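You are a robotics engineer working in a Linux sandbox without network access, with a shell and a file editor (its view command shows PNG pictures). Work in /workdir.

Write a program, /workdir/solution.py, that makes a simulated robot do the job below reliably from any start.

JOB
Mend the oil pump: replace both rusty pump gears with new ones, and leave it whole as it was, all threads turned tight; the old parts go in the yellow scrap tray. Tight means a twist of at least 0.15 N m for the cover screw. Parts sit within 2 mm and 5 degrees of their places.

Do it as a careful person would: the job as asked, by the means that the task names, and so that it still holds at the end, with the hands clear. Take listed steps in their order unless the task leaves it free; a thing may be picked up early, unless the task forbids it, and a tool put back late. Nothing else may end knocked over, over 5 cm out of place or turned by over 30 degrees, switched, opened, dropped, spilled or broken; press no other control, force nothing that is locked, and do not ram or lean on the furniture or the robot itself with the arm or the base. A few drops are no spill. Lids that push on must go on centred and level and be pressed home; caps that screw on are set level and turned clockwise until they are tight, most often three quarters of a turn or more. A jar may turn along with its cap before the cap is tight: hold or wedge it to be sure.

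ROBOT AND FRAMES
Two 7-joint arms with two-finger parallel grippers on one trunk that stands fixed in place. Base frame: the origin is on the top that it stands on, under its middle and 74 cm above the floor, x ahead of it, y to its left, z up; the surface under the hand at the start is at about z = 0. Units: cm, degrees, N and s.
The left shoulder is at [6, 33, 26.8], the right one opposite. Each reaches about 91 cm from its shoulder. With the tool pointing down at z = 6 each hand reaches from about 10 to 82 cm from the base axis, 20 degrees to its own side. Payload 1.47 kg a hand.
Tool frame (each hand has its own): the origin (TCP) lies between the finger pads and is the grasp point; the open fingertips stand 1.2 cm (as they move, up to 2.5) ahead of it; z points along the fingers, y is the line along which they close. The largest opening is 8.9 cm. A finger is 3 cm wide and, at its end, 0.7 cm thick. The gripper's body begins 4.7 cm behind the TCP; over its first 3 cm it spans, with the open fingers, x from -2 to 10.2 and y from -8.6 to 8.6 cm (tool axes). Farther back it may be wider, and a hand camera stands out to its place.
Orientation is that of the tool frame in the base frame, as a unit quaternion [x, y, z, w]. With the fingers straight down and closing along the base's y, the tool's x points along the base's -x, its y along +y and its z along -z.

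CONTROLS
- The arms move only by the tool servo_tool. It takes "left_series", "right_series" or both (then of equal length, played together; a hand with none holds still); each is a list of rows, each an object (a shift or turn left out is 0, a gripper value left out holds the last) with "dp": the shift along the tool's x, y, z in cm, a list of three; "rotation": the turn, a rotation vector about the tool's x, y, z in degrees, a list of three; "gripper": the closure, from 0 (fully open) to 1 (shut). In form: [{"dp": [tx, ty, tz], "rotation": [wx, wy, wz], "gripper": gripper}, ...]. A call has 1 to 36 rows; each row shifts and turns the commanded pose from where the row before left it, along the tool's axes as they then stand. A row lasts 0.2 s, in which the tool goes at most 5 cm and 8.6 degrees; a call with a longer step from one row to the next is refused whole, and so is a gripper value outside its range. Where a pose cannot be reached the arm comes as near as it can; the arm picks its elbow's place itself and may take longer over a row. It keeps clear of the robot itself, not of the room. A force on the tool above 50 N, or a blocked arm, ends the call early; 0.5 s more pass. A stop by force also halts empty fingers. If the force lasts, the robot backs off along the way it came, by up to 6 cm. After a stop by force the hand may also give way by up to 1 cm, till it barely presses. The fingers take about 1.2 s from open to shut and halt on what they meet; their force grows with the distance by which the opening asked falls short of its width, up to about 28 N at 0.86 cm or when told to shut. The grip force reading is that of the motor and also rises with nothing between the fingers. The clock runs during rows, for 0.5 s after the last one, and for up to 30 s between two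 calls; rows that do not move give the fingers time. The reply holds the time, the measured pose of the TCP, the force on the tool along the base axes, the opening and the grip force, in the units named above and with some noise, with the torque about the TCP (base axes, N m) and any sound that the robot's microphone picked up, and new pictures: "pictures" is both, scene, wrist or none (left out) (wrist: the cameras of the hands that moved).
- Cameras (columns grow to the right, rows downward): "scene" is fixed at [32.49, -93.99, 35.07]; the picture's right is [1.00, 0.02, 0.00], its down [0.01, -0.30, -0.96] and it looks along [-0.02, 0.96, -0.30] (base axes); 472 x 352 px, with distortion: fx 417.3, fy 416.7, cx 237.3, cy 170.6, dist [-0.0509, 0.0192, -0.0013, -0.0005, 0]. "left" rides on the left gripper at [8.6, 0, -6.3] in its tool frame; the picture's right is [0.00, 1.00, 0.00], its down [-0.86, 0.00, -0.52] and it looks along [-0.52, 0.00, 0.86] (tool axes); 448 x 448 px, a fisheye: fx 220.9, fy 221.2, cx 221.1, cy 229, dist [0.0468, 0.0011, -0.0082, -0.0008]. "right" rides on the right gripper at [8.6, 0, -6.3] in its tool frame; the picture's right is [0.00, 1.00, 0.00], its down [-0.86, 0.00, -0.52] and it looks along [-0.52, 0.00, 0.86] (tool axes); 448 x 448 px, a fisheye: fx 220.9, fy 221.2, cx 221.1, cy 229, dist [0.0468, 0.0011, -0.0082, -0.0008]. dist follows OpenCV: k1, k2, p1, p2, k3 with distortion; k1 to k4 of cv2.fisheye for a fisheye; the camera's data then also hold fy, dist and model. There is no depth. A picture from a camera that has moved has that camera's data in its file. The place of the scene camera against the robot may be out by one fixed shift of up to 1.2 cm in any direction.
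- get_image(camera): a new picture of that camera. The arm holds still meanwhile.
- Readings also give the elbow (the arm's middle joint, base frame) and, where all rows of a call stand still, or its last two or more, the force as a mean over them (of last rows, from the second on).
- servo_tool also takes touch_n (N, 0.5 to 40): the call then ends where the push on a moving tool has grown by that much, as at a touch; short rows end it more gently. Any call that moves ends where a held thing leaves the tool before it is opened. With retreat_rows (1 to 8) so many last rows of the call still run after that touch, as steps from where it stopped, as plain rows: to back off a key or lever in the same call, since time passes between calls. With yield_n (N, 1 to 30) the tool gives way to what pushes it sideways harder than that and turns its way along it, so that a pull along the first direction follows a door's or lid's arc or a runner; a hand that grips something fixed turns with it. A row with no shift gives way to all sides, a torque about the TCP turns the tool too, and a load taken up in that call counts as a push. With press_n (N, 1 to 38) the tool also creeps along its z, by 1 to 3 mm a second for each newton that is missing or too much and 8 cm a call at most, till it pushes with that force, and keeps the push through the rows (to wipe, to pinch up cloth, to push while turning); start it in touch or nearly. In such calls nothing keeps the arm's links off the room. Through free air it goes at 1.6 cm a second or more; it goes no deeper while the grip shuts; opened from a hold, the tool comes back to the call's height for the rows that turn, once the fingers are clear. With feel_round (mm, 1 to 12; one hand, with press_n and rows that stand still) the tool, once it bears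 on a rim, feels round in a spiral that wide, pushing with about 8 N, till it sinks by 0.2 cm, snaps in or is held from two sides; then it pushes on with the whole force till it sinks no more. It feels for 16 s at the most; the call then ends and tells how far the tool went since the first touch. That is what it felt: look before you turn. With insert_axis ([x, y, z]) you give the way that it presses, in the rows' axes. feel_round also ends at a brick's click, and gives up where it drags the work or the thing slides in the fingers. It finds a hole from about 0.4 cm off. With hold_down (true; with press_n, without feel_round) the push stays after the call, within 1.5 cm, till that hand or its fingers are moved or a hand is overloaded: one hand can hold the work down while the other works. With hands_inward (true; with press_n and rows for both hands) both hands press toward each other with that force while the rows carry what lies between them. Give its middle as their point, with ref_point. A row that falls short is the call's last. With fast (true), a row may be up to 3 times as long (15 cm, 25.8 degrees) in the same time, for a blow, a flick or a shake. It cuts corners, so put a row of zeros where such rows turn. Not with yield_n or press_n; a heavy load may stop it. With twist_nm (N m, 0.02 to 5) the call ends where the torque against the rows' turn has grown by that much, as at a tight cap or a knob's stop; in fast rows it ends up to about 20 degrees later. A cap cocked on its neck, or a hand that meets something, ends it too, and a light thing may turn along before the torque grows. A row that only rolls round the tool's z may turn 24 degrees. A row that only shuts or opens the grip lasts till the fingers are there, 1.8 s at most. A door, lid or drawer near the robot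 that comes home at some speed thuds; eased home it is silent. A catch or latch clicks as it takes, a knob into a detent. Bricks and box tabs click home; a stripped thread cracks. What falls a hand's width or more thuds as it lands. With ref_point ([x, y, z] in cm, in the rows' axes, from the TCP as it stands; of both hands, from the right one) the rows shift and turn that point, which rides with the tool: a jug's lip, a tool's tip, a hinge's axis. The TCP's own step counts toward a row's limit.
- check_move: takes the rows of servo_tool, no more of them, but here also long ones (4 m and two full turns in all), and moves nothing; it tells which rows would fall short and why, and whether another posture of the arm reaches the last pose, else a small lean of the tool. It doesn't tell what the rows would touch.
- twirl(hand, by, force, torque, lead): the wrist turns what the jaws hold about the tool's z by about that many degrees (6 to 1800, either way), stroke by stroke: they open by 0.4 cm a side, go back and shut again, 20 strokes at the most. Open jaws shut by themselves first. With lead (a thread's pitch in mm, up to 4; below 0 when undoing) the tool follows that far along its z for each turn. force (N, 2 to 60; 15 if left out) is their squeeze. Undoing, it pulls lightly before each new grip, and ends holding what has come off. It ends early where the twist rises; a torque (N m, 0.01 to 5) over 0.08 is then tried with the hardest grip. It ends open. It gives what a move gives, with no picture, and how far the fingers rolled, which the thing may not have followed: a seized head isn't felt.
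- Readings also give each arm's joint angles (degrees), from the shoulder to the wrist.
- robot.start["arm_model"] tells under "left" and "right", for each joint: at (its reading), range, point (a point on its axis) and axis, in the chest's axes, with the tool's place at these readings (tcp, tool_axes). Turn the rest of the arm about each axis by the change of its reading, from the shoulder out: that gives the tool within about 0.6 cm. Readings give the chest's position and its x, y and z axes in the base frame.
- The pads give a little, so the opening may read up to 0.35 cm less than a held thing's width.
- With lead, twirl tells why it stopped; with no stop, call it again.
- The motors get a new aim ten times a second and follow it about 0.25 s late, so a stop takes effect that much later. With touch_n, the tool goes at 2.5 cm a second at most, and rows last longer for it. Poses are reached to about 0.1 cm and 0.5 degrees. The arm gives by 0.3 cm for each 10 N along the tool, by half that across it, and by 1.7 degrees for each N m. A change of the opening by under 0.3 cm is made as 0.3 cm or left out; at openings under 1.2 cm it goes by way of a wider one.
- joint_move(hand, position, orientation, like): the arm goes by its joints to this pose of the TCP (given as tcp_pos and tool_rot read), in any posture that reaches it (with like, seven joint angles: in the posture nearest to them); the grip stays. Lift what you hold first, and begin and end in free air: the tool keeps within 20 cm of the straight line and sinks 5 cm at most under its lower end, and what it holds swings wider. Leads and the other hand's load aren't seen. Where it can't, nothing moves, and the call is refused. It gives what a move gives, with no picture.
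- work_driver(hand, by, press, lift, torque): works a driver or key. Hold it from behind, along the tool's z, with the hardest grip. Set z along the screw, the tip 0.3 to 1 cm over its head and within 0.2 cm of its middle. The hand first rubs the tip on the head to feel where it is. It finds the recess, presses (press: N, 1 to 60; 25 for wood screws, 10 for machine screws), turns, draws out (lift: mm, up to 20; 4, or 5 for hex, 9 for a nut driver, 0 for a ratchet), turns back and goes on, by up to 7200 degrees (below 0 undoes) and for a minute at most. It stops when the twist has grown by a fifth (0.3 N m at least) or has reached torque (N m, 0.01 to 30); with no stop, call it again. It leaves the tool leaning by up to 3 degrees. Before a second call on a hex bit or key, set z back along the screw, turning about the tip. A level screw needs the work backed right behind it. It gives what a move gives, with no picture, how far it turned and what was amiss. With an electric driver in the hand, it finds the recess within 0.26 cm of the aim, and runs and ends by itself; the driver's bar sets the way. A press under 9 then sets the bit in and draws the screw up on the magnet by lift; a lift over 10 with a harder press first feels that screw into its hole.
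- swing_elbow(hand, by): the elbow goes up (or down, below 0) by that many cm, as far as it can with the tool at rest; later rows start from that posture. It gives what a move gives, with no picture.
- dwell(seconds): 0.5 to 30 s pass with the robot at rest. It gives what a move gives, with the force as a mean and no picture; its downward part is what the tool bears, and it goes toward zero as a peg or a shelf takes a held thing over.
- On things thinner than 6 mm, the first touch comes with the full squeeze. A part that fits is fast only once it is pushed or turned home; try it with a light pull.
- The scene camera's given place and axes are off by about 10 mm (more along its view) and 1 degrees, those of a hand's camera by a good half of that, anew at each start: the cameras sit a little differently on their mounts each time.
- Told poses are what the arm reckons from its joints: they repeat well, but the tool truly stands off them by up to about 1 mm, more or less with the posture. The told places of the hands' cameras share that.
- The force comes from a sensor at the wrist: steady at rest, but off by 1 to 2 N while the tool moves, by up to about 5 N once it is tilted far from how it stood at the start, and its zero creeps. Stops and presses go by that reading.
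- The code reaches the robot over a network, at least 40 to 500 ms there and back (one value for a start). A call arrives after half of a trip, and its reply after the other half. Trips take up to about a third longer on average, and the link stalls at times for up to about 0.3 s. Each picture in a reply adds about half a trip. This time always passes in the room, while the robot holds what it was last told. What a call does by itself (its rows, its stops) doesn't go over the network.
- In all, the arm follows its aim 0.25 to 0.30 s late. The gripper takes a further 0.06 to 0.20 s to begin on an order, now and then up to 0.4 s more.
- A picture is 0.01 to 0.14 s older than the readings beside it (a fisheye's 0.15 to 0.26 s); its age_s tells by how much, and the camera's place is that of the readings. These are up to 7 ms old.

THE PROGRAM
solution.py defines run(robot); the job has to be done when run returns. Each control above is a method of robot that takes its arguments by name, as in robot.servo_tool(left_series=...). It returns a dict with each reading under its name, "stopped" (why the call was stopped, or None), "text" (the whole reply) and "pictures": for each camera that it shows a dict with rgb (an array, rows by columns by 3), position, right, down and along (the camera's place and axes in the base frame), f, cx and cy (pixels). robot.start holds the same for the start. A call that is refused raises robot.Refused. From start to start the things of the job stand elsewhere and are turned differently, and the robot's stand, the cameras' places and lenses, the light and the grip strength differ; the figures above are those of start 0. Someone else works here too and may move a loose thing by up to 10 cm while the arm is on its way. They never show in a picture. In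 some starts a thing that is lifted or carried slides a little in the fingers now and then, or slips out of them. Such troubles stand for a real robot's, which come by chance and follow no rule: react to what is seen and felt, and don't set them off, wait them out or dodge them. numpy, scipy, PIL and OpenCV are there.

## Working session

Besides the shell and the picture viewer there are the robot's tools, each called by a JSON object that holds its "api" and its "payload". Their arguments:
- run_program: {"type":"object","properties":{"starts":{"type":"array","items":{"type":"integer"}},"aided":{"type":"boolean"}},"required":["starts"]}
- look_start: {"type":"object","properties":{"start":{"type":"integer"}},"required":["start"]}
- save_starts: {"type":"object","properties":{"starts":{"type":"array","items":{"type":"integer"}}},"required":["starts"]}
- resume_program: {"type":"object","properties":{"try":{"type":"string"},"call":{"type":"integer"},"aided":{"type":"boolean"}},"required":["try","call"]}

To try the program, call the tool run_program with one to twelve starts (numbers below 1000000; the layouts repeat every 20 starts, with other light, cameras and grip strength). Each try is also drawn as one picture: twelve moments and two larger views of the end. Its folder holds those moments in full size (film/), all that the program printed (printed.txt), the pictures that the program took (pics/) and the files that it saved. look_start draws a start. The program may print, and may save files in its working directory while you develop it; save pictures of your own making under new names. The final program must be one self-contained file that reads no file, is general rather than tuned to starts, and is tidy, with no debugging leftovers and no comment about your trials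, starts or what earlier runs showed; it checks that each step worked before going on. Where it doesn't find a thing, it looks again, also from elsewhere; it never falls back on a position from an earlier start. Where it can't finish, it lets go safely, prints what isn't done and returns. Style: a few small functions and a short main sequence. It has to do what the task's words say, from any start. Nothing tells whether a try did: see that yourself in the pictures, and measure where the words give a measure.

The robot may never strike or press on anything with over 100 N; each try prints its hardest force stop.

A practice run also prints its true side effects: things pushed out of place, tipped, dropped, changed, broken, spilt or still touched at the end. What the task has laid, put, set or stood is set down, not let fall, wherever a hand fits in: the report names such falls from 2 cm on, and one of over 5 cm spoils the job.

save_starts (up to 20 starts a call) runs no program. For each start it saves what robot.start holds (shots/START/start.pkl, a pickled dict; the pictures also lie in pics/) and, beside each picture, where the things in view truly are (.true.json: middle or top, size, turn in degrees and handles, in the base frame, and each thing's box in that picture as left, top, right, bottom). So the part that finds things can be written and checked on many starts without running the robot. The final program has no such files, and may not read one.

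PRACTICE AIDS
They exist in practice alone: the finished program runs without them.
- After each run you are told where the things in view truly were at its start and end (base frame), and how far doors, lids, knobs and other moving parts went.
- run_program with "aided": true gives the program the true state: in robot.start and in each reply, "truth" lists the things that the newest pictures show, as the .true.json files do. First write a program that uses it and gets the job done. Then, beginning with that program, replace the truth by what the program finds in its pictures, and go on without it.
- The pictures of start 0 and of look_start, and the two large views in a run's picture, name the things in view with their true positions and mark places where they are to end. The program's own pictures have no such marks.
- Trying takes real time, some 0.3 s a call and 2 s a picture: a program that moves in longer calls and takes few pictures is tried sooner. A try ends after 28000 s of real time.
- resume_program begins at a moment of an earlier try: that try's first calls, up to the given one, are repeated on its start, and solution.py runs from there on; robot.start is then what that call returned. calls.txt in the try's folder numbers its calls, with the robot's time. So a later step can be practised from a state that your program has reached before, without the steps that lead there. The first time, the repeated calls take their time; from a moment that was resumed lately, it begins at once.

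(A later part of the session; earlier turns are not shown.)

```bash
cd /workdir; cat dev/p3_hand.py dev/p4_bench.py
```

```text
# ---------------------------------------------------------------- moving
# A Goal's heading is the direction in which the camera stands out from the hand; its tilt lifts that side.

Goal = namedtuple('Goal', 'xy z heading tilt', defaults=[0.])
Load = namedtuple('Load', 'hold point turn')    # how a part is held; its place and turn against the tool


def tool_axes(heading, tilt):
    return Rotation.from_euler('ZXY', np.stack(np.broadcast_arrays(heading, 180, tilt), -1), degrees=True)


def aim(xy, z, point, heading, tilt=0.):
    """The goal that brings a point of the tool's frame to this place."""
    tcp = raised(xy, z) - tool_axes(heading, tilt).apply(point)
    return Goal(tcp[:2], tcp[2], heading, tilt)


def closure(opening):
    return float(np.clip(1 - opening / 8.87, 0, 1))


def hand_outline(goal, openings):
    """Points on the outside of the fingers, the gripper's body and its camera."""
    profile = [(TIP, 0), (TIP, .7), (1.5, 1), (.5, 1.2), (-1.5, 2.4), (-3, 3.8), (-4.7, 4.2), (-4.7, 2.5), (-4.7, 1)]
    fingers = [(x, side * (opening / 2 + out), z) for x in np.linspace(-1.5, 1.5, 5) for side in (-1, 1)
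               for opening in np.ravel(openings) for z, out in profile]
    camera = [(x, y, -4.7) for x in np.linspace(-2, 10.2, 11) for y in (-2.2, -.7, .7, 2.2)]
    body = [p for z in (-7.7, -10, -13, -17) for p in disc((0, 0), 5, z)]
    return tool_axes(goal.heading, goal.tilt).apply(fingers + camera + body) + raised(goal.xy, goal.z)


class Hand:
    def __init__(self, robot, side):
        model = robot.start['arm_model'][side]
        self.robot, self.side, self.readings = robot, side, dict(robot.start)
        self.base = np.array(model['point'][0][:2])
        self.wrist_sense = -np.sign(np.dot(model['axis'][6], model['tool_axes'][2]))
        self.fix = np.zeros(6)      # see View
        self.pump = None            # where this arm, with its own small errors, finds the pump
        self.load = None            # what it holds
        self.parked = False
        self.track(afresh=True)

    def read(self, name):
        return np.array(self.readings[f'{self.side}_{name}'], float)

    def track(self, afresh=False):
        """Follow the commanded pose, from which rows start: single readings scatter round it."""
        position, axes = self.read('tcp_pos'), Rotation.from_quat(self.read('tool_rot'))
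        if afresh:
            self.position, self.axes, self.count = position, axes, 1
        else:
            self.count = min(self.count + 1, 8)
            self.position = self.position + (position - self.position) / self.count
            self.axes = self.axes * (self.axes.inv() * axes) ** (1 / self.count)

    @property
    def here(self):
        x, y, z = self.axes.as_matrix().T
        return Goal(self.position[:2], self.position[2], bearing(y) + 90, np.degrees(np.arctan2(x[2], -z[2])))

    def swing(self, goal, near=0.):
        """The heading against the direction from the arm's base, which is about what the last joint reads."""
        return near + wrap(goal.heading - bearing(goal.xy - self.base) - near)

    @property
    def wrist(self):
        return self.swing(self.here, self.wrist_sense * self.read('joint angles')[6])

    def slack(self, xy):
        """How far a place lies inside the arm's reach with the tool pointing down, and off the other arm."""
        distance = apart(xy, self.base)
        return np.min([distance - 17.5, 70 - distance, apart(xy, self.base * [1, -1]) - 23], 0)

    def path(self, goals, step=4.6, turn=8.):
        """Poses along straight lines that bend round the arm's own base and never wind the wrist up."""
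        poses, start, swing = [], self.here, self.wrist
        for goal in goals:
            line = np.linspace([*start.xy, start.z, swing, start.tilt],
                               [*goal.xy, goal.z, self.swing(goal), goal.tilt], 1000)
            offset = line[:, :2] - self.base
            distance = apart(offset, 0)
            line[:, :2] = self.base + offset * np.maximum(1, min(26, *distance[[0, -1]]) / distance)[:, None]
            line[:, 3] += bearing(offset.T)
            change = np.diff(line, axis=0)
            effort = np.r_[0, np.maximum(apart(change[:, :3], 0) / step, apart(change[:, 3:], 0) / turn).cumsum()]
            marks = np.linspace(0, effort[-1], int(np.ceil(effort[-1] - .01)) + 1)[1:]
            knots = np.transpose([np.interp(marks, effort, column) for column in line.T])
            poses += [(knot[:3], tool_axes(*knot[3:])) for knot in knots]
            start, swing = goal, self.swing(goal)
        return poses

    def rows(self, poses):
        starts = [(self.position, self.axes)] + poses
        return [{'dp': axes.inv().apply(goal - position).tolist(),
                 'rotation': (axes.inv() * goal_axes).as_rotvec(degrees=True).tolist()}
                for (position, axes), (goal, goal_axes) in zip(starts, poses)]

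    def servo(self, rows, **options):
        """Play rows and tell whether they were stopped."""
        self.readings = self.robot.servo_tool(**{f'{self.side}_series': rows}, **options)
        self.parked, stopped = False, bool(self.readings['stopped'])
        if stopped and 'touch_n' in options:
            self.position = raised(self.position[:2], self.read('tcp_pos')[2])
        elif stopped or 'press_n' in options:
            self.track(afresh=True)
        else:
            for row in rows:
                self.position = self.position + self.axes.apply(row.get('dp', [0, 0, 0]))
                self.axes = self.axes * Rotation.from_rotvec(row.get('rotation', [0, 0, 0]), degrees=True)
        if apart(self.read('tcp_pos'), self.position) > .8:
            self.track(afresh=True)
            raise Trouble('the arm fell short')
        if self.load and self.read('width') < .5:
            self.load = None
            raise Trouble('a part slipped out of the fingers')
        return stopped

    def route(self, goal, height):
        """Up, across at the given height or more, and down."""
        return [end._replace(z=max(end.z, height)) for end in (self.here, goal)] + [goal]

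    def can_reach(self, goal):
        rows = self.rows(self.path(self.route(goal, HOVER)))
        if len(rows) > 36:
            rows = self.rows(self.path(self.route(goal, HOVER), 12, 24))
        return not rows or 'fall short' not in self.robot.check_move(**{f'{self.side}_series': rows})['text']

    def move(self, *goals, opening=None):
        poses = self.path(goals, 2. if self.load else 4.6) or [(self.position, self.axes)]
        for i in range(0, len(poses), 36):
            rows = self.rows(poses[i:i + 36])
            if opening is not None:
                rows[0]['gripper'] = closure(opening)
            if self.servo(rows):
                raise Trouble('the arm was stopped on its way')
        self.track()

    def travel(self, goal, height=HOVER, opening=None):
        self.move(*self.route(goal, height), opening=opening)

    def rise(self, height=HOVER):
        if self.here.z < height:
            self.move(self.here._replace(z=height))

    def park(self):
        if not self.parked:
            side = np.sign(self.base[1]) * 80
            self.travel(Goal(self.base + 58 * unit(side), 40., side))
            self.parked = True

    def lower(self, z, slow=.5, beyond=.5):
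        """Sink to a touch that is expected at about this height of the TCP; tell by how much it came higher."""
        top = self.here.z
        slow = min(z + slow, top)
        levels = np.r_[np.linspace(top, slow, min(6, int((top - slow) / 2) + 1) + 1)[1:],
                       np.linspace(slow, z - beyond, min(30, int(abs(slow - z + beyond) / .125) + 1) + 1)[1:]]
        self.servo(self.rows([(raised(self.here.xy, level), self.axes) for level in levels]), touch_n=3)
        return self.here.z - z

    def pull(self):
        """Lift a little, and tell whether that went freely."""
        poses = [(self.position + [0, 0, up], self.axes) for up in (.1, .2, .4, .7, 1.2, 2, 2.8)]
        return not self.servo(self.rows(poses), touch_n=14)

    def feel(self):
        """Feel round for the hole that the load has missed, and push it in."""
        self.servo([{}, {}], press_n=6, feel_round=5, insert_axis=self.axes.inv().apply([0, 0, -1]).tolist())

    def grip(self, opening):
        if opening:
            self.load = None
        self.servo([{'gripper': closure(opening)}])
        return self.read('width')

    def let_go(self):
        self.grip(self.read('width') + 1.1)

    def roll(self, degrees, pitch=0.):
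        """Rows that turn the hand clockwise, seen from above, and follow a thread."""
        n = int(abs(degrees) / 23.5) + 1
        return [{'rotation': [0, 0, degrees / n], 'dp': [0, 0, pitch * degrees / n / 360]}] * n

    def look(self):
        self.readings = self.robot.dwell(seconds=.5)
        return View(self.robot.get_image(camera=self.side)['pictures'][self.side], self.fix)



# ---------------------------------------------------------------- the bench

CIRCLE = np.arange(0., 360, 15)
HALF_CIRCLE = np.arange(-90., 91, 10)
TEETH = np.arange(-3., 40, 3)
CELL = .5
CELLS = np.stack(np.meshgrid(np.arange(0, 60, CELL), np.arange(-62, 62, CELL)), -1)

# Solids are made of rounded blocks: middle, half size, radius of the rounding, height.
PUMP_BLOCKS = [(0, 0, 6.5, 8.4, 0, PLATE_TOP), (0, 0, 0, 1.75, 3.25, HOUSING_TOP),
               (3.5, 0, 1.5, 1.2, 0, 4.5), (-3.5, 0, 2, .6, 0, 4.), *((*xy, 0, 0, .5, BOLT_TOP) for xy in BOLTS),
               *((*xy, 0, 0, 1.05, HOUSING_TOP) for xy in SCREWS), *((*xy, 0, 0, .6, 6.3) for xy in SHAFTS)]
COVER_BLOCKS = [(0, 0, 0, 1.75, 3.25, 0), (0, 0, 0, 1.75, 1.05, 1.6), *((*xy, 0, 0, 1.05, 1.3) for xy in SCREWS)]
TRAY_BLOCK, BOARD_BLOCK = (0, 0, 6.5, 8.5, 0, TRAY_TOP), (0, 0, 6.5, 7, 0, BOARD_TOP)
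KEY_BLOCK, GEAR_BLOCK, POST_BLOCK = (0, 0, .9, 3.8, 0, KEY_TOP), (0, 0, 0, 0, 2.7, 5.2), (0, 0, 0, 0, 6.5, 30)


def beside(xy, blocks):
    """How far places lie outside each of these placed blocks, seen from above."""
    offset = xy[..., None, :] - blocks[:, :2]
    outside = abs(np.stack([np.sum(offset * unit(blocks[:, 6] + turn), -1) for turn in (0, 90)], -1)) - blocks[:, 2:4]
    return apart(np.maximum(outside, 0), 0) + np.minimum(outside.max(-1), 0) - blocks[:, 4]


class Bench:
    """What is known of the bench, and which hand goes where."""

    def __init__(self, robot):
        self.hands = [Hand(robot, 'right'), Hand(robot, 'left')]
        self.hand = self.hands[0]
        self.free = np.zeros(CELLS.shape[:2], bool)
        self.pump = self.tray = self.board = None
        self.cover = self.key = None    # unknown while they are carried or lost
        self.home = None                # how the key stands in its board
        self.leaflet = []               # as placed blocks
        self.spots = []                 # where small things stand, the likeliest new gear first
        self.stray = None               # where a new gear was last, as long as it is not accounted for

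    def look(self):
        view = self.hand.look()
        is_bare, seen = view.sample(bare, raised(CELLS, 0), last_row=235)
        seen &= apart(CELLS, view.origin[:2]) < .9 * view.origin[2]
        self.free[seen] = is_bare[seen] > .5
        return view

    def survey(self, x=26.):
        """Look the whole bench over, each hand its own side."""
        views = []
        for self.hand, other in (self.hands[::-1], self.hands):
            other.park()
            side = np.sign(self.hand.base[1])
            for y in (40, 22, 4):
                self.hand.travel(Goal(np.array([x, side * y]), 24., -90 * side), opening=9)
                views.append(self.look())
        self.take_stock(views)

    def take_stock(self, views):
        """Find the known things, then the leaflet and whatever small things stand about."""
        if not self.pump:
            self.pump = pick_out(views, PLATE)
            self.cover = self.pump and Part(self.pump.xy, COVER_TOP, self.pump.turn)
        self.tray, self.board = pick_out(views, TRAY) or self.tray, pick_out(views, BOARD) or self.board
        self.key, self.leaflet, self.spots = pick_out(views, KEY) or self.key, [], []
        odd = np.full(CELLS.shape[:2], 2.)
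        for view in views:
            plain, seen = view.sample(lambda *tone: bare(*tone) + red(*tone), raised(CELLS, 2.2))
            seen &= apart(CELLS, view.origin[:2]) < view.origin[2]
            odd[seen] = np.minimum(odd, ndimage.gaussian_filter(np.clip(1 - plain, 0, 1), .7))[seen]
        odd[self.relief(CELLS, .6) > 0] = 0
        large = ndimage.distance_transform_edt(ndimage.distance_transform_edt(odd > .4, CELL) < 3.5, CELL) < 5
        ahead = large & (odd > .4) & (odd < 2) & (CELLS[..., 0] > 35)
        slope = raised(CELLS, ahead.cumsum(1) * CELL * LEAFLET_SLOPE + 3)[::3, ::3][ahead[::3, ::3]]
        self.leaflet = [(x, y, .75, .75, 0, top, 0) for x, y, top in slope if top < 40]
        odd = ndimage.gaussian_filter(np.where(large | (odd > 1), 0, odd), 1.4 / CELL)
        spots = CELLS[(odd == ndimage.maximum_filter(odd, 13)) & (odd > .12)]
        self.spots = sorted(spots, key=lambda xy: -max(
            locate([view], gear_model(GEAR_TOP), xy, 2.5, .15, TEETH, .6).score for view in views))

    def blocks(self):
        """All that is known to stand on the bench, with each block's turn added."""
        things = [(self.pump, PUMP_BLOCKS), (self.tray, [TRAY_BLOCK]), (self.board, [BOARD_BLOCK]),
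                  (self.key, [KEY_BLOCK]), *((Pose(xy), [GEAR_BLOCK]) for xy in self.spots),
                  *((Pose(xy), [POST_BLOCK]) for xy in (np.zeros(2), *(hand.base for hand in self.hands)))]
        if self.cover:
            things.append((self.cover, np.add(COVER_BLOCKS, [0, 0, 0, 0, 0, self.cover.z])))
        return np.array([(*placed(block[:2], pose), *block[2:], pose.turn)
                         for pose, blocks in things if pose for block in blocks] + self.leaflet)

    def relief(self, xy, margin=0.):
        """The height of the known things at these places."""
        blocks = self.blocks()
        return np.array([np.where(beside(row, blocks) < margin, blocks[:, 5], 0).max(-1) for row in xy])

    def clearance(self, goal, openings):
        points, blocks = hand_outline(goal, openings), self.blocks()
        blocks = blocks[beside(goal.xy, blocks) < 20]
        return np.maximum(beside(points[:, :2], blocks), points[:, 2:] - blocks[:, 5]).min(initial=9)

    def use(self, first, *others):
        """Bring in the hand that reaches all these places best, or at least the first."""
        def ease(hand):
            slack = min(3, *(hand.slack(xy) for xy in (first, *others)))
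            return slack + 10 * min(0, hand.slack(first)) + .1 * (hand is self.hand)

        self.hand = max(self.hands, key=ease)
        for hand in self.hands:
            if hand is not self.hand:
                hand.park()
        if self.hand.pump is None:
            self.measure_pump()
        return self.hand

    def choose(self, goals, openings=2.2, room=-9.):
        """The handiest of these goals that the hand reaches with at least this much room round it."""
        hand, options = self.hand, []
        for goal in goals:
            swing, slack, clearance = hand.swing(goal), hand.slack(goal.xy), self.clearance(goal, openings)
            if abs(swing) < 168 and slack > -10 and clearance > room:
                twist = abs(swing - hand.wrist) / 300 + max(0, abs(swing) - 130) / 30
                options.append((twist - min(2.5, clearance) - min(4, slack) / 2, goal))
        for _, goal in sorted(options, key=lambda option: option[0]):
            if hand.can_reach(goal):
                return goal
        raise Trouble('a place is out of reach')

    def carry(self, goal):
        """Bring the load over the goal, no higher than it takes to clear the pump or the key."""
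        hand = self.hand
        way = [position[:2] for position, _ in hand.path([goal])] + [goal.xy]
        past_key = self.key and apart(way, self.key.xy).min() < (12 if hand.load.hold is BY_RIDGE else 8)
        floor = KEY_TOP if past_key else COVER_TOP + 1.6 if self.cover and self.cover.z > 4 else HOUSING_TOP + STUB
        height = floor + 1.3 + hand.load.hold.below + hand.load.point[2]
        hand.travel(goal._replace(z=height), height)

    def look_at(self, xy, z=HOVER, headings=CIRCLE, lead=7.):
        """A view with the camera about over this place."""
        goals = [Goal(xy - lead * unit(heading), z, heading) for heading in headings]
        self.hand.travel(self.choose(goals, self.hand.read('width'), .5))
        return self.look()

    def look_twice(self, xy, z=HOVER, lead=5.):
        """Views of a place from two sides."""
        first = self.look_at(xy, z, lead=lead)
        return [first, self.look_at(xy, z, self.hand.here.heading + np.arange(105, 256, 15), lead)]

    def look_round(self, xy):
        """Slanting views of a place from all the sides that the hand gets to."""
        views = []
        for side in bearing(xy - self.hand.base) + np.arange(-150, 151, 60):
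            with suppress(Trouble):
                views.append(self.look_at(xy + 11 * unit(side), 16, side + np.arange(-90, 91, 30), 8.6))
        return views

    def measure_pump(self):
        """Calibrate the hand's camera on the pump's bolts, seen from several sides and heights."""
        hand, views = self.hand, []
        outward = bearing(self.pump.xy - hand.base)
        for swing, z, lead in ((-130, 22, 9), (-110, HOVER, 5), (-40, HOVER, 11), (0, HOVER, 4),
                               (50, 22, 6), (110, HOVER, 11), (130, HOVER, 5)):
            headings = outward + swing + np.array([-15, 0, 15])
            options = [Goal(self.pump.xy - k * lead * unit(h), z, h) for h in headings for k in (1, .6, .2)]
            with suppress(Trouble):
                hand.travel(self.choose([goal for goal in options if hand.slack(goal.xy) > 0][:3]), opening=9)
                views.append(self.look())
        pump = views and calibrate(views, self.pump)
        if not pump or pump.score < 12:
            raise Trouble("the pump's bolts were not seen well")
        hand.pump = self.pump = pump

    def free_spot(self, room=8.5):
        """A bare place near the pump that the hand reaches."""
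        free = ndimage.binary_closing(self.free) & (self.relief(CELLS) == 0)
        space = ndimage.distance_transform_edt(np.pad(free, 1), CELL)[1:-1, 1:-1]
        merit = np.minimum(space, room) + np.minimum(self.hand.slack(CELLS), 6) - apart(CELLS, self.pump.xy) / 15
        return CELLS[np.unravel_index(merit.argmax(), merit.shape)]

    def clear_spot(self):
        """A free spot that a fresh look has borne out."""
        for _ in range(4):
            xy = self.free_spot()
            self.look_at(xy, 20)
            if apart(xy, self.free_spot()) < 2.5:
                break
        return self.free_spot()


def pick_out(views, model):
    """Find a large thing anywhere in these views."""
    finds = [(locate([view], model, view.origin[:2], 24, .5, HALF_CIRCLE), view) for view in views]
    rough, view = max(finds, key=lambda find: find[0].score)
    pose = locate([view], model, rough.xy, 4, .2, rough.turn + np.arange(-12, 13, 3))
    return pose if pose.score > .5 else None
```

```bash
cd /workdir; cat dev/p5_job.py
```

```text
# ---------------------------------------------------------------- handling
# A way to hold a part: the grip's width and its play, the opening to come with, how far the part reaches below
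# its top face, whether the fingertips rest on that face (it then hangs level), and how unsure its height is.

Hold = namedtuple('Hold', 'width play opening below rests doubt')
BY_STUB = Hold(1.2, .3, 2.3, 3.7, True, .4)
BY_STUB_ASLANT = Hold(1.2, .3, 3.2, 3.7, False, .4)
BY_TEETH = Hold(4.1, 2.5, 7.2, 3.5, False, 1.2)
BY_RIDGE = Hold(2.1, .5, 3.6, 1.4, True, 1.5)
BY_HANDLE = Hold(1.8, .3, 3.6, 10.6, False, .4)
BY_ONE_ARM = Hold(2., 1., 4.6, 9.6, False, 1.2)
BY_BOTH_ENDS = Hold(7.6, .4, 9., 10.6, False, .4)
PLACES = [np.array([x, y]) for x in (15., 38.) for y in (-57., -34., -11., 11., 34., 57.)]


def grasp(hand, hold, goal):
    """Shut the fingers on a part, and tell how much higher than expected they came to rest."""
    hand.travel(goal._replace(z=max(HOVER, goal.z + 3)), opening=hold.opening)
    early = hand.lower(goal.z, slow=hold.doubt + .1, beyond=(hold.doubt + .1) * hold.rests)
    if abs(early) > hold.doubt or abs(hand.grip(0) - hold.width) > hold.play:
        hand.grip(hold.opening)
        raise Trouble('the fingers did not get hold of a part')
    return early


def take(hand, hold, part, goal):
    top = raised(part.xy, part.z + grasp(hand, hold, goal) * hold.rests)
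    point = hand.axes.inv().apply(top - hand.read('tcp_pos')) * [1, 0, 1]
    hand.load = Load(hold, point, part.turn - hand.here.heading)
    if not hand.pull():
        hand.lower(goal.z)
        hand.let_go()
        raise Trouble('a part did not come free')


def snatch(bench, hold, lump, headings):
    """Take a part whose pose is only roughly known, with the fingers as far down as there is room."""
    openings = np.linspace(hold.width, hold.opening, 4)
    for tips in np.maximum(lump.z - np.arange(1.5, -1.3, -.3), .3):
        try:
            goal = bench.choose([Goal(lump.xy, tips + TIP, heading) for heading in headings], openings, .05)
        except Trouble:
            continue
        return take(bench.hand, hold, lump, goal)
    raise Trouble('there is no room for the fingers')


def bring(bench, xy, z, turns, tilt):
    """Carry the load over a place, in the handiest of these turns; tell the goal that would put it there."""
    hand = bench.hand
    goals = [aim(xy, z, hand.load.point, turn - hand.load.turn, tilt) for turn in turns]
    goal = bench.choose(goals, hand.read('width') + 1.1)
    bench.carry(goal)
    return goal


def set_down(bench, xy, z, turns=CIRCLE, tilt=0., doubt=1.5):
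    """Lower the load till it stands, let go, and tell how it stands."""
    hand = bench.hand
    goal = bring(bench, xy, z, turns, tilt)
    if hand.lower(goal.z, slow=doubt, beyond=1.) > doubt + .3:
        raise Trouble('something is in the way')
    part = Part(xy, z, goal.heading + hand.load.turn)
    hand.let_go()
    hand.rise()
    if bench.stray is not None:
        bench.spots, bench.stray = [xy, *bench.spots], None
    return part


def seat(bench, xy, z, turns, tilt=0.):
    """Lower the load into its place and let go. It may have slid down in the fingers by a centimetre."""
    hand = bench.hand
    for _ in range(3):
        goal = bring(bench, xy, z, turns, tilt)
        if hand.lower(goal.z, slow=3.) > .25:
            hand.feel()
        if hand.here.z < goal.z + 1.1:
            return hand.let_go()
        hand.pull()
    raise Trouble('a part would not go into its place')


def press_home(hand, top):
    """Press on a part's face with the open fingers, and check that it has gone right down."""
    if hand.lower(top + TIP) > .2:
        hand.servo([{}] * 8, press_n=10)
    early = hand.here.z - top - TIP
    hand.rise()
    if early > .4:
        raise Trouble('a part stands proud of its place')


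# ---------------------------------------------------------------- finding things again

def refind(bench, model, pose, z):
    """A large thing's pose now; it may have been moved."""
    for reach in (12, 3):
        rough = locate([bench.look_at(pose.xy, z)], model, pose.xy, reach, .3, pose.turn + HALF_CIRCLE)
        shift, pose = apart(rough.xy, pose.xy), rough
        if shift < 2.5:
            break
    if pose.score < .35:
        raise Trouble('a thing was not found where it had been')
    return pose


def search(bench, finder, places):
    """Look round one place after another, and yield what the finder makes out there."""
    for xy in places:
        for _ in range(3):
            bench.use(xy, bench.pump.xy)
            views = bench.look_round(xy)
            part = finder(views, xy) if len(views) > 2 else None
            if not part or apart(part.xy, xy) < 6:
                break
            xy = part.xy
        if part:
            bench.use(part.xy, bench.pump.xy)
            yield part


def outward_from(*places):
    return [*places, *sorted(PLACES, key=lambda xy: apart(xy, places[0]))]


def first(finds, name):
    for part in finds:
        return part
    raise Trouble(f'{name} was found nowhere')


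def lumps(bench, cue, places):
    """Search for a thing of this colour. Rust in the tray is no find, and steel on steel can't be made out."""
    def finder(views, xy):
        cells = grid(xy, 14, .4)
        floor = bench.relief(cells, .2)
        hidden = ~np.isin(floor, (0, PLATE_TOP, BOARD_TOP)) if cue is grey else (floor == TRAY_TOP) & (cue is rust)
        return carve(views, cue, cells, floor + 99 * hidden)

    return search(bench, finder, places)


# ---------------------------------------------------------------- the cover and its screws

def make_out_cover(views, xy):
    tops = COVER_THICK + np.array([0, 1.2, 2.5, HOUSING_TOP, HOUSING_TOP + STUB])
    fits = [(locate(views, cover_model(top), xy, 12, .3, HALF_CIRCLE, 1.2), top) for top in tops]
    rough, top = max(fits, key=lambda fit: fit[0].score)
    pose = locate(views, cover_model(top), rough.xy, .6, .06, rough.turn + np.arange(-8, 9, 2), .6)
    return Part(pose.xy, top, pose.turn) if rough.score > .45 else None


def find_cover(bench):
    places = outward_from((bench.cover or bench.pump).xy)
    bench.cover = None
    bench.cover = first(search(bench, make_out_cover, places), 'the cover')


def take_cover(bench, cover):
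    goals = [aim(cover.xy, cover.z, (0, 0, TIP), cover.turn + side) for side in (-90, 90)]
    goal, bench.cover = bench.choose(goals, BY_RIDGE.opening), None
    take(bench.hand, BY_RIDGE, cover, goal)


def spin_screws(bench, sense):
    """Turn both screws right out or in with the fingertips, which slip on a head that has come down."""
    hand = bench.use(bench.pump.xy)
    for xy in placed(SCREWS, hand.pump):
        hand.travel(Goal(xy, HOVER, bearing(xy - hand.base) + 140 * sense), opening=1.9)
        if hand.lower(COVER_TOP + TIP + .2, slow=1.4, beyond=0) > .4:
            raise Trouble('the fingers did not get round a screw')
        for _ in range(6):
            if abs(hand.grip(0) - 1.3) > .3:
                raise Trouble('there is no screw between the fingers')
            hand.servo(hand.roll(280 * sense, PITCH))
            hand.servo([{'gripper': closure(1.9)}] + hand.roll(-280 * sense, PITCH))


def lift_cover(bench):
    """Undo the screws and put the cover aside with them still in their holes."""
    if not bench.cover:
        find_cover(bench)
    hand, cover = bench.use(bench.cover.xy, bench.pump.xy), bench.cover
    spot = bench.clear_spot()
    if cover.z == COVER_TOP and apart(cover.xy, hand.pump.xy) < 2:
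        spin_screws(bench, -1)
        cover = Part(hand.pump.xy, COVER_TOP, hand.pump.turn)
    take_cover(bench, cover)
    bench.cover = set_down(bench, spot, COVER_THICK, doubt=1.5 if cover.z == COVER_TOP else 4)


def fit_cover(bench):
    find_cover(bench)
    if bench.cover.z > COVER_THICK or bench.hand.slack(bench.pump.xy) < 0:
        lift_cover(bench)
        find_cover(bench)
    hand = bench.hand
    take_cover(bench, bench.cover)
    seat(bench, hand.pump.xy, COVER_TOP, [hand.pump.turn])
    bench.cover = Part(hand.pump.xy, COVER_TOP, hand.pump.turn)
    press_home(hand, COVER_TOP)


# ---------------------------------------------------------------- the key

def find_key_hole(bench):
    bench.use(bench.board.xy, bench.pump.xy)
    bench.board = refind(bench, BOARD, bench.board, 24)
    views = bench.look_twice(bench.board.xy, 17, 7)
    holes = [locate(views, HOLE, bench.board.xy + 4.2 * unit(turn), .9, .05, [turn])
             for turn in bench.board.turn + np.arange(0, 360, 90)]
    return max(holes, key=lambda hole: hole.score)


def end_grip(middle, turn):
    """Where the hand grips both ends of a lying key's handle, leaning back so that it can stand the key up."""
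    return aim(middle, LYING_KEY.level, (-1, 0, 1.15), turn, 55)


def stand_key(bench):
    """Put a fallen key back in its hole. Where it lies badly, it is first laid down in the clear."""
    places = outward_from(bench.pump.xy, bench.board.xy)
    for _ in range(4):
        lump = first(lumps(bench, red, places), 'the key')
        if lump.z > 9.3:
            bench.key = Pose(lump.xy, lump.turn - 90)
            return
        views = bench.look_twice(lump.xy)
        key = locate(views, LYING_KEY, lump.xy, 6, .2, np.arange(0, 361, 6), 1.2)
        key = locate(views, LYING_KEY, key.xy, .4, .05, key.turn + np.arange(-6, 7, 1.5), .8)
        if lump.z < 2.2 and key.score > .55 and bench.hand.slack(bench.board.xy) > 0:
            with suppress(Trouble):
                middle = key.xy - 4.4 * unit(key.turn)
                goal = bench.choose([end_grip(middle, key.turn)], BY_BOTH_ENDS.opening, .1)
                break
        places = outward_from(lay_key(bench, lump._replace(turn=lump.turn + 90 * np.sign(wrap(key.turn - lump.turn)))))
    else:
        raise Trouble('the key would not lie flat')
    hand = bench.hand
    bench.home = find_key_hole(bench)
    if bench.hand is not hand:
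        bench.use(middle)
    take(hand, BY_BOTH_ENDS, Part(middle - unit(key.turn), LYING_KEY.level, key.turn), goal)
    seat(bench, bench.home.xy, KEY_TOP, CIRCLE, goal.tilt - 90)
    bench.key = Pose(bench.home.xy, hand.here.heading)


def lay_key(bench, lump):
    """Move a key, whose shaft points about along its turn, to a clear spot and a handy direction."""
    spot = bench.clear_spot()
    turn = bench.choose([end_grip(spot - 3 * unit(turn), turn) for turn in CIRCLE], BY_BOTH_ENDS.opening).heading
    for side in (-90, 90):
        with suppress(Trouble):
            arm = lump._replace(xy=lump.xy + 2.3 * unit(lump.turn + side))
            snatch(bench, BY_ONE_ARM, arm, [lump.turn - 90, lump.turn + 90])
            turns = turn + np.array([0, -15, 15])
            return set_down(bench, spot - 3 * unit(turn) + 2.3 * unit(turn + side), 1., turns, doubt=10).xy
        if bench.hand.load:
            break
    raise Trouble('the key could not be moved')


def hold_key(bench):
    if bench.hand.load:
        return
    if not bench.key:
        stand_key(bench)
    hand, rough, bench.key = bench.use(bench.key.xy, bench.pump.xy), bench.key, None
    rough = refind(bench, KEY, rough, 26)
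    key = locate(bench.look_twice(rough.xy, 20, 7), KEY, rough.xy, 1, .05, rough.turn + np.arange(-8, 9, 2), 1.)
    goals = [aim(key.xy, KEY_TOP, (0, 0, .4), key.turn + side) for side in (-90, 90)]
    bench.home = bench.home or key
    take(hand, BY_HANDLE, Part(key.xy, KEY_TOP, key.turn), bench.choose(goals, BY_HANDLE.opening))


def tighten_screw(bench, index):
    hold_key(bench)
    hand = bench.hand
    xy = placed(SCREWS[index], hand.pump)
    turn = bearing(xy - hand.base) + 60 + hand.load.turn
    goal = bring(bench, xy, COVER_TOP + HEAD_HIGH + BY_HANDLE.below, turn + np.array([-20, 0, 20]), 0)
    hand.lower(goal.z, slow=1.)
    hand.move(hand.here._replace(z=hand.here.z + .8))
    for _ in range(2):
        hand.readings = hand.robot.work_driver(hand=hand.side, by=2200, press=10, lift=5, torque=.35)
        hand.track(afresh=True)
        if hand.readings['stopped']:
            break
    tight = 'twist' in str(hand.readings['stopped'])
    hand.pull()
    if not tight:
        raise Trouble('the key did not get a screw tight')


def return_key(bench):
    hold_key(bench)
    seat(bench, bench.home.xy, KEY_TOP, [bench.home.turn, bench.home.turn + 180])
    bench.key = refind(bench, KEY, bench.home, 24)


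# ---------------------------------------------------------------- the gears

def stub_grip(gear, heading, tilt=0.):
    """Where the hand grips the upper stub, with the fingers' lowest edge just at the gear's face."""
    slant = np.radians(tilt + gear.lean * np.cos(np.radians(heading - gear.turn)))
    sin, cos = abs(np.sin(slant)), np.cos(slant)
    along, gap = 1.5 - 2.1 * sin, .2 * bool(gear.lean or tilt)
    point = np.sign(slant) * (along * cos - 1.5 - gap * sin), 0, TIP + along * sin + gap * cos
    return aim(gear.xy, gear.z, point, heading, tilt)


def over_stub(bench, gear):
    return bench.choose([stub_grip(gear, heading) for heading in CIRCLE])


def seated_gear(bench, index, cue):
    """The gear of this colour that sits on a shaft's place in the pump, if there is one."""
    hand = bench.use(bench.pump.xy, bench.tray.xy) if cue is rust else bench.use(bench.pump.xy)
    xy = placed(SHAFTS[index], hand.pump)
    pose = locate(bench.look_twice(xy), gear_model(HOUSING_TOP, cue), xy, .6, .05, TEETH, .5)
    return Part(xy, HOUSING_TOP, pose.turn) if pose.score > .5 and apart(pose.xy, xy) < .3 else None


def count_scrap(bench):
    """How many gears the tray holds, going by the rust that covers its floor."""
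    bench.use(bench.tray.xy, bench.pump.xy)
    bench.tray = refind(bench, TRAY, bench.tray, 24)
    cells = grid(bench.tray.xy, 11, .1)
    inside = beside(cells, np.array([(*bench.tray.xy, *TRAY_BLOCK[2:], bench.tray.turn)]))[..., 0] < -.4
    shown, _ = bench.look_at(bench.tray.xy, 24).sample(lambda *tone: rust(*tone) * (1 - yellow(*tone)), raised(cells, 3))
    return round(np.sum(shown[inside] > .3) * .01 / 14)


def scrap_gear(bench, index):
    if count_scrap(bench) > index:
        return
    gear = seated_gear(bench, index, rust)
    if gear:
        take(bench.hand, BY_STUB, gear, over_stub(bench, gear))
    else:
        snatch(bench, BY_TEETH, first(lumps(bench, rust, outward_from(bench.pump.xy)), 'an old gear'), CIRCLE)
    set_down(bench, placed(2 * np.array(SHAFTS[index]), bench.tray), TRAY_FLOOR + GEAR_TOP - 1.1 * (not gear))
    if count_scrap(bench) <= index:
        raise Trouble('an old gear is not in the tray')


def gear_at(middle, lean, turn):
    up = GEAR_THICK / 2 * unit(90 - lean)
    return Part(middle + up[0] * unit(turn), GEAR_MIDDLE[lean] + up[1], turn, lean)


def inspect(bench, xy):
    """The gear that stands or lies on the table near this place, if there is one."""
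    bench.use(xy, bench.pump.xy)
    views = bench.look_twice(xy)
    rough = locate(views, gear_model(GEAR_TOP), xy, 3, .15, TEETH, .6)
    pose = locate(views, gear_model(GEAR_TOP), rough.xy, .4, .05, TEETH, .5)
    if pose.score > .65:
        return gear_at(pose.xy, 0, pose.turn)
    views += bench.look_round(xy)
    fits = [(locate(views, toppled_model(lean, spin), xy, 3, .15, np.arange(0, turns, 8.), .7), lean)
            for lean, turns in ((46, 368), (90, 188)) for spin in (0, 12, 24)]
    pose, lean = max(fits, key=lambda fit: fit[0].score)
    return gear_at(pose.xy, lean, pose.turn) if pose.score > .3 else None


def fetch_stray(bench):
    """Bring a new gear from wherever it has got to into the clear. On the pump the fingers feel for it."""
    places = outward_from(bench.stray, bench.pump.xy)
    on_pump = (Part(placed((0, y), bench.pump), 6., 0) for y in (1.75, -1.75, 3.8, -3.8))
    for lump in chain(lumps(bench, grey, places[:2]), on_pump, lumps(bench, grey, places[2:])):
        with suppress(Trouble):
            bench.use(lump.xy, bench.pump.xy)
            snatch(bench, BY_TEETH, lump, CIRCLE)
            return set_down(bench, bench.free_spot(), GEAR_MIDDLE[46], doubt=2.5)
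        if bench.hand.load or lump.z != 6:
            raise Trouble('a stray gear could not be moved')
    bench.stray = None


def find_gear(bench):
    for attempt in range(3):
        if bench.stray is not None:
            fetch_stray(bench)
        while bench.spots:
            with suppress(Trouble):
                gear = inspect(bench, bench.spots.pop(0))
                if gear:
                    return gear
        bench.survey(26. + 6 * attempt)
        bench.stray = bench.pump.xy if attempt == 1 else None
    raise Trouble('no new gear was found')


def shift_gear(bench, gear):
    """Take a toppled or awkwardly placed gear to a clear spot, raising it by half a right angle at most."""
    bench.stray, spot = gear.xy, bench.clear_spot()
    if gear.lean == 90:
        ends = [gear, gear._replace(xy=gear.xy - GEAR_THICK * unit(gear.turn), turn=gear.turn + 180)]
        options = [(end, stub_grip(end, end.turn, tilt), tilt + 44) for end in ends for tilt in (0, -10)]
    elif gear.lean:
        options = [(gear, stub_grip(gear, gear.turn + 180, tilt), tilt - 46) for tilt in (46, 30)]
        options += [(gear, stub_grip(gear, gear.turn, tilt), tilt + 46) for tilt in (0, -10)]
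    else:
        outward = bearing(gear.xy - bench.hand.base)
        options = [(gear, stub_grip(gear, outward + swing, -12), -12) for swing in (0, -30, 30)]
    goal = bench.choose([goal for _, goal, _ in options], BY_STUB_ASLANT.opening, .3)
    gear, _, tilt = next(option for option in options if option[1] is goal)
    take(bench.hand, BY_STUB_ASLANT, gear, goal)
    set_down(bench, spot, gear_at(spot, 46 * (gear.lean > 46), 0).z, tilt=tilt)


def insert_gear(bench, index):
    for _ in range(5):
        gear, hand = find_gear(bench), bench.hand
        if not gear.lean and min(hand.slack(gear.xy), hand.slack(bench.pump.xy)) > 0:
            break
        shift_gear(bench, gear)
    else:
        raise Trouble('a new gear would not stand up')
    take(hand, BY_STUB, gear, over_stub(bench, gear))
    bench.stray = gear.xy
    seat(bench, placed(SHAFTS[index], hand.pump), HOUSING_TOP, hand.pump.turn + PHASES[index] + np.arange(0, 360, TOOTH))
    bench.stray = hand.pump.xy
    press_home(hand, HOUSING_TOP)


def fit_gear(bench, index):
    """Put a new gear in, with its teeth where the old one's were."""
    for _ in range(5):
        gear = seated_gear(bench, index, steel)
        if not gear:
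            insert_gear(bench, index)
            continue
        bench.stray, error = None, wrap(gear.turn - bench.pump.turn - PHASES[index], TOOTH)
        if abs(error) < 2.5:
            return
        grasp(bench.hand, BY_STUB, over_stub(bench, gear))
        bench.hand.servo(bench.hand.roll(error))
        bench.hand.let_go()
    raise Trouble('a new gear does not sit right')


# ---------------------------------------------------------------- the job

def find_parts(bench):
    for x in (26., 32., 20.):
        bench.survey(x)
        if bench.pump and bench.tray and bench.board:
            return
    raise Trouble('the pump, the tray or the board was not seen')


def free_hand(bench):
    """After a mishap: put down what the hand still holds, and draw it back."""
    hand = bench.hand
    if hand.load and hand.load.hold is BY_HANDLE:
        with suppress(Trouble):
            return_key(bench)
    if hand.load:
        set_down(bench, bench.free_spot(), 1., tilt=55 * (hand.load.hold.below > 10), doubt=12)
    hand.let_go()
    hand.rise()


def persist(bench, step, *arguments):
    """Carry out a step, trying again after mishaps, and tell whether it is done."""
    for attempt in range(8):
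        try:
            if attempt:
                free_hand(bench)
            step(bench, *arguments)
            return True
        except (Trouble, bench.hand.robot.Refused) as trouble:
            print(f'{step.__name__}: {trouble}')
    return False


STEPS = [('finding the parts', find_parts),
         ('taking the cover off', lift_cover),
         ('scrapping the left gear', scrap_gear, 0),
         ('scrapping the right gear', scrap_gear, 1),
         ('fitting the new left gear', fit_gear, 0),
         ('fitting the new right gear', fit_gear, 1),
         ('putting the cover on', fit_cover),
         ('running the screws in', spin_screws, 1),
         ('tightening the far screw', tighten_screw, 0),
         ('tightening the near screw', tighten_screw, 1),
         ('putting the key back', return_key)]


def run(robot):
    bench = Bench(robot)
    for number, (_, *step) in enumerate(STEPS):
        if not persist(bench, *step):
            print('Not done:', ', '.join(name for name, *_ in STEPS[number:]))
            persist(bench, free_hand)
            break
    persist(bench, lambda bench: bench.hand.park())
```

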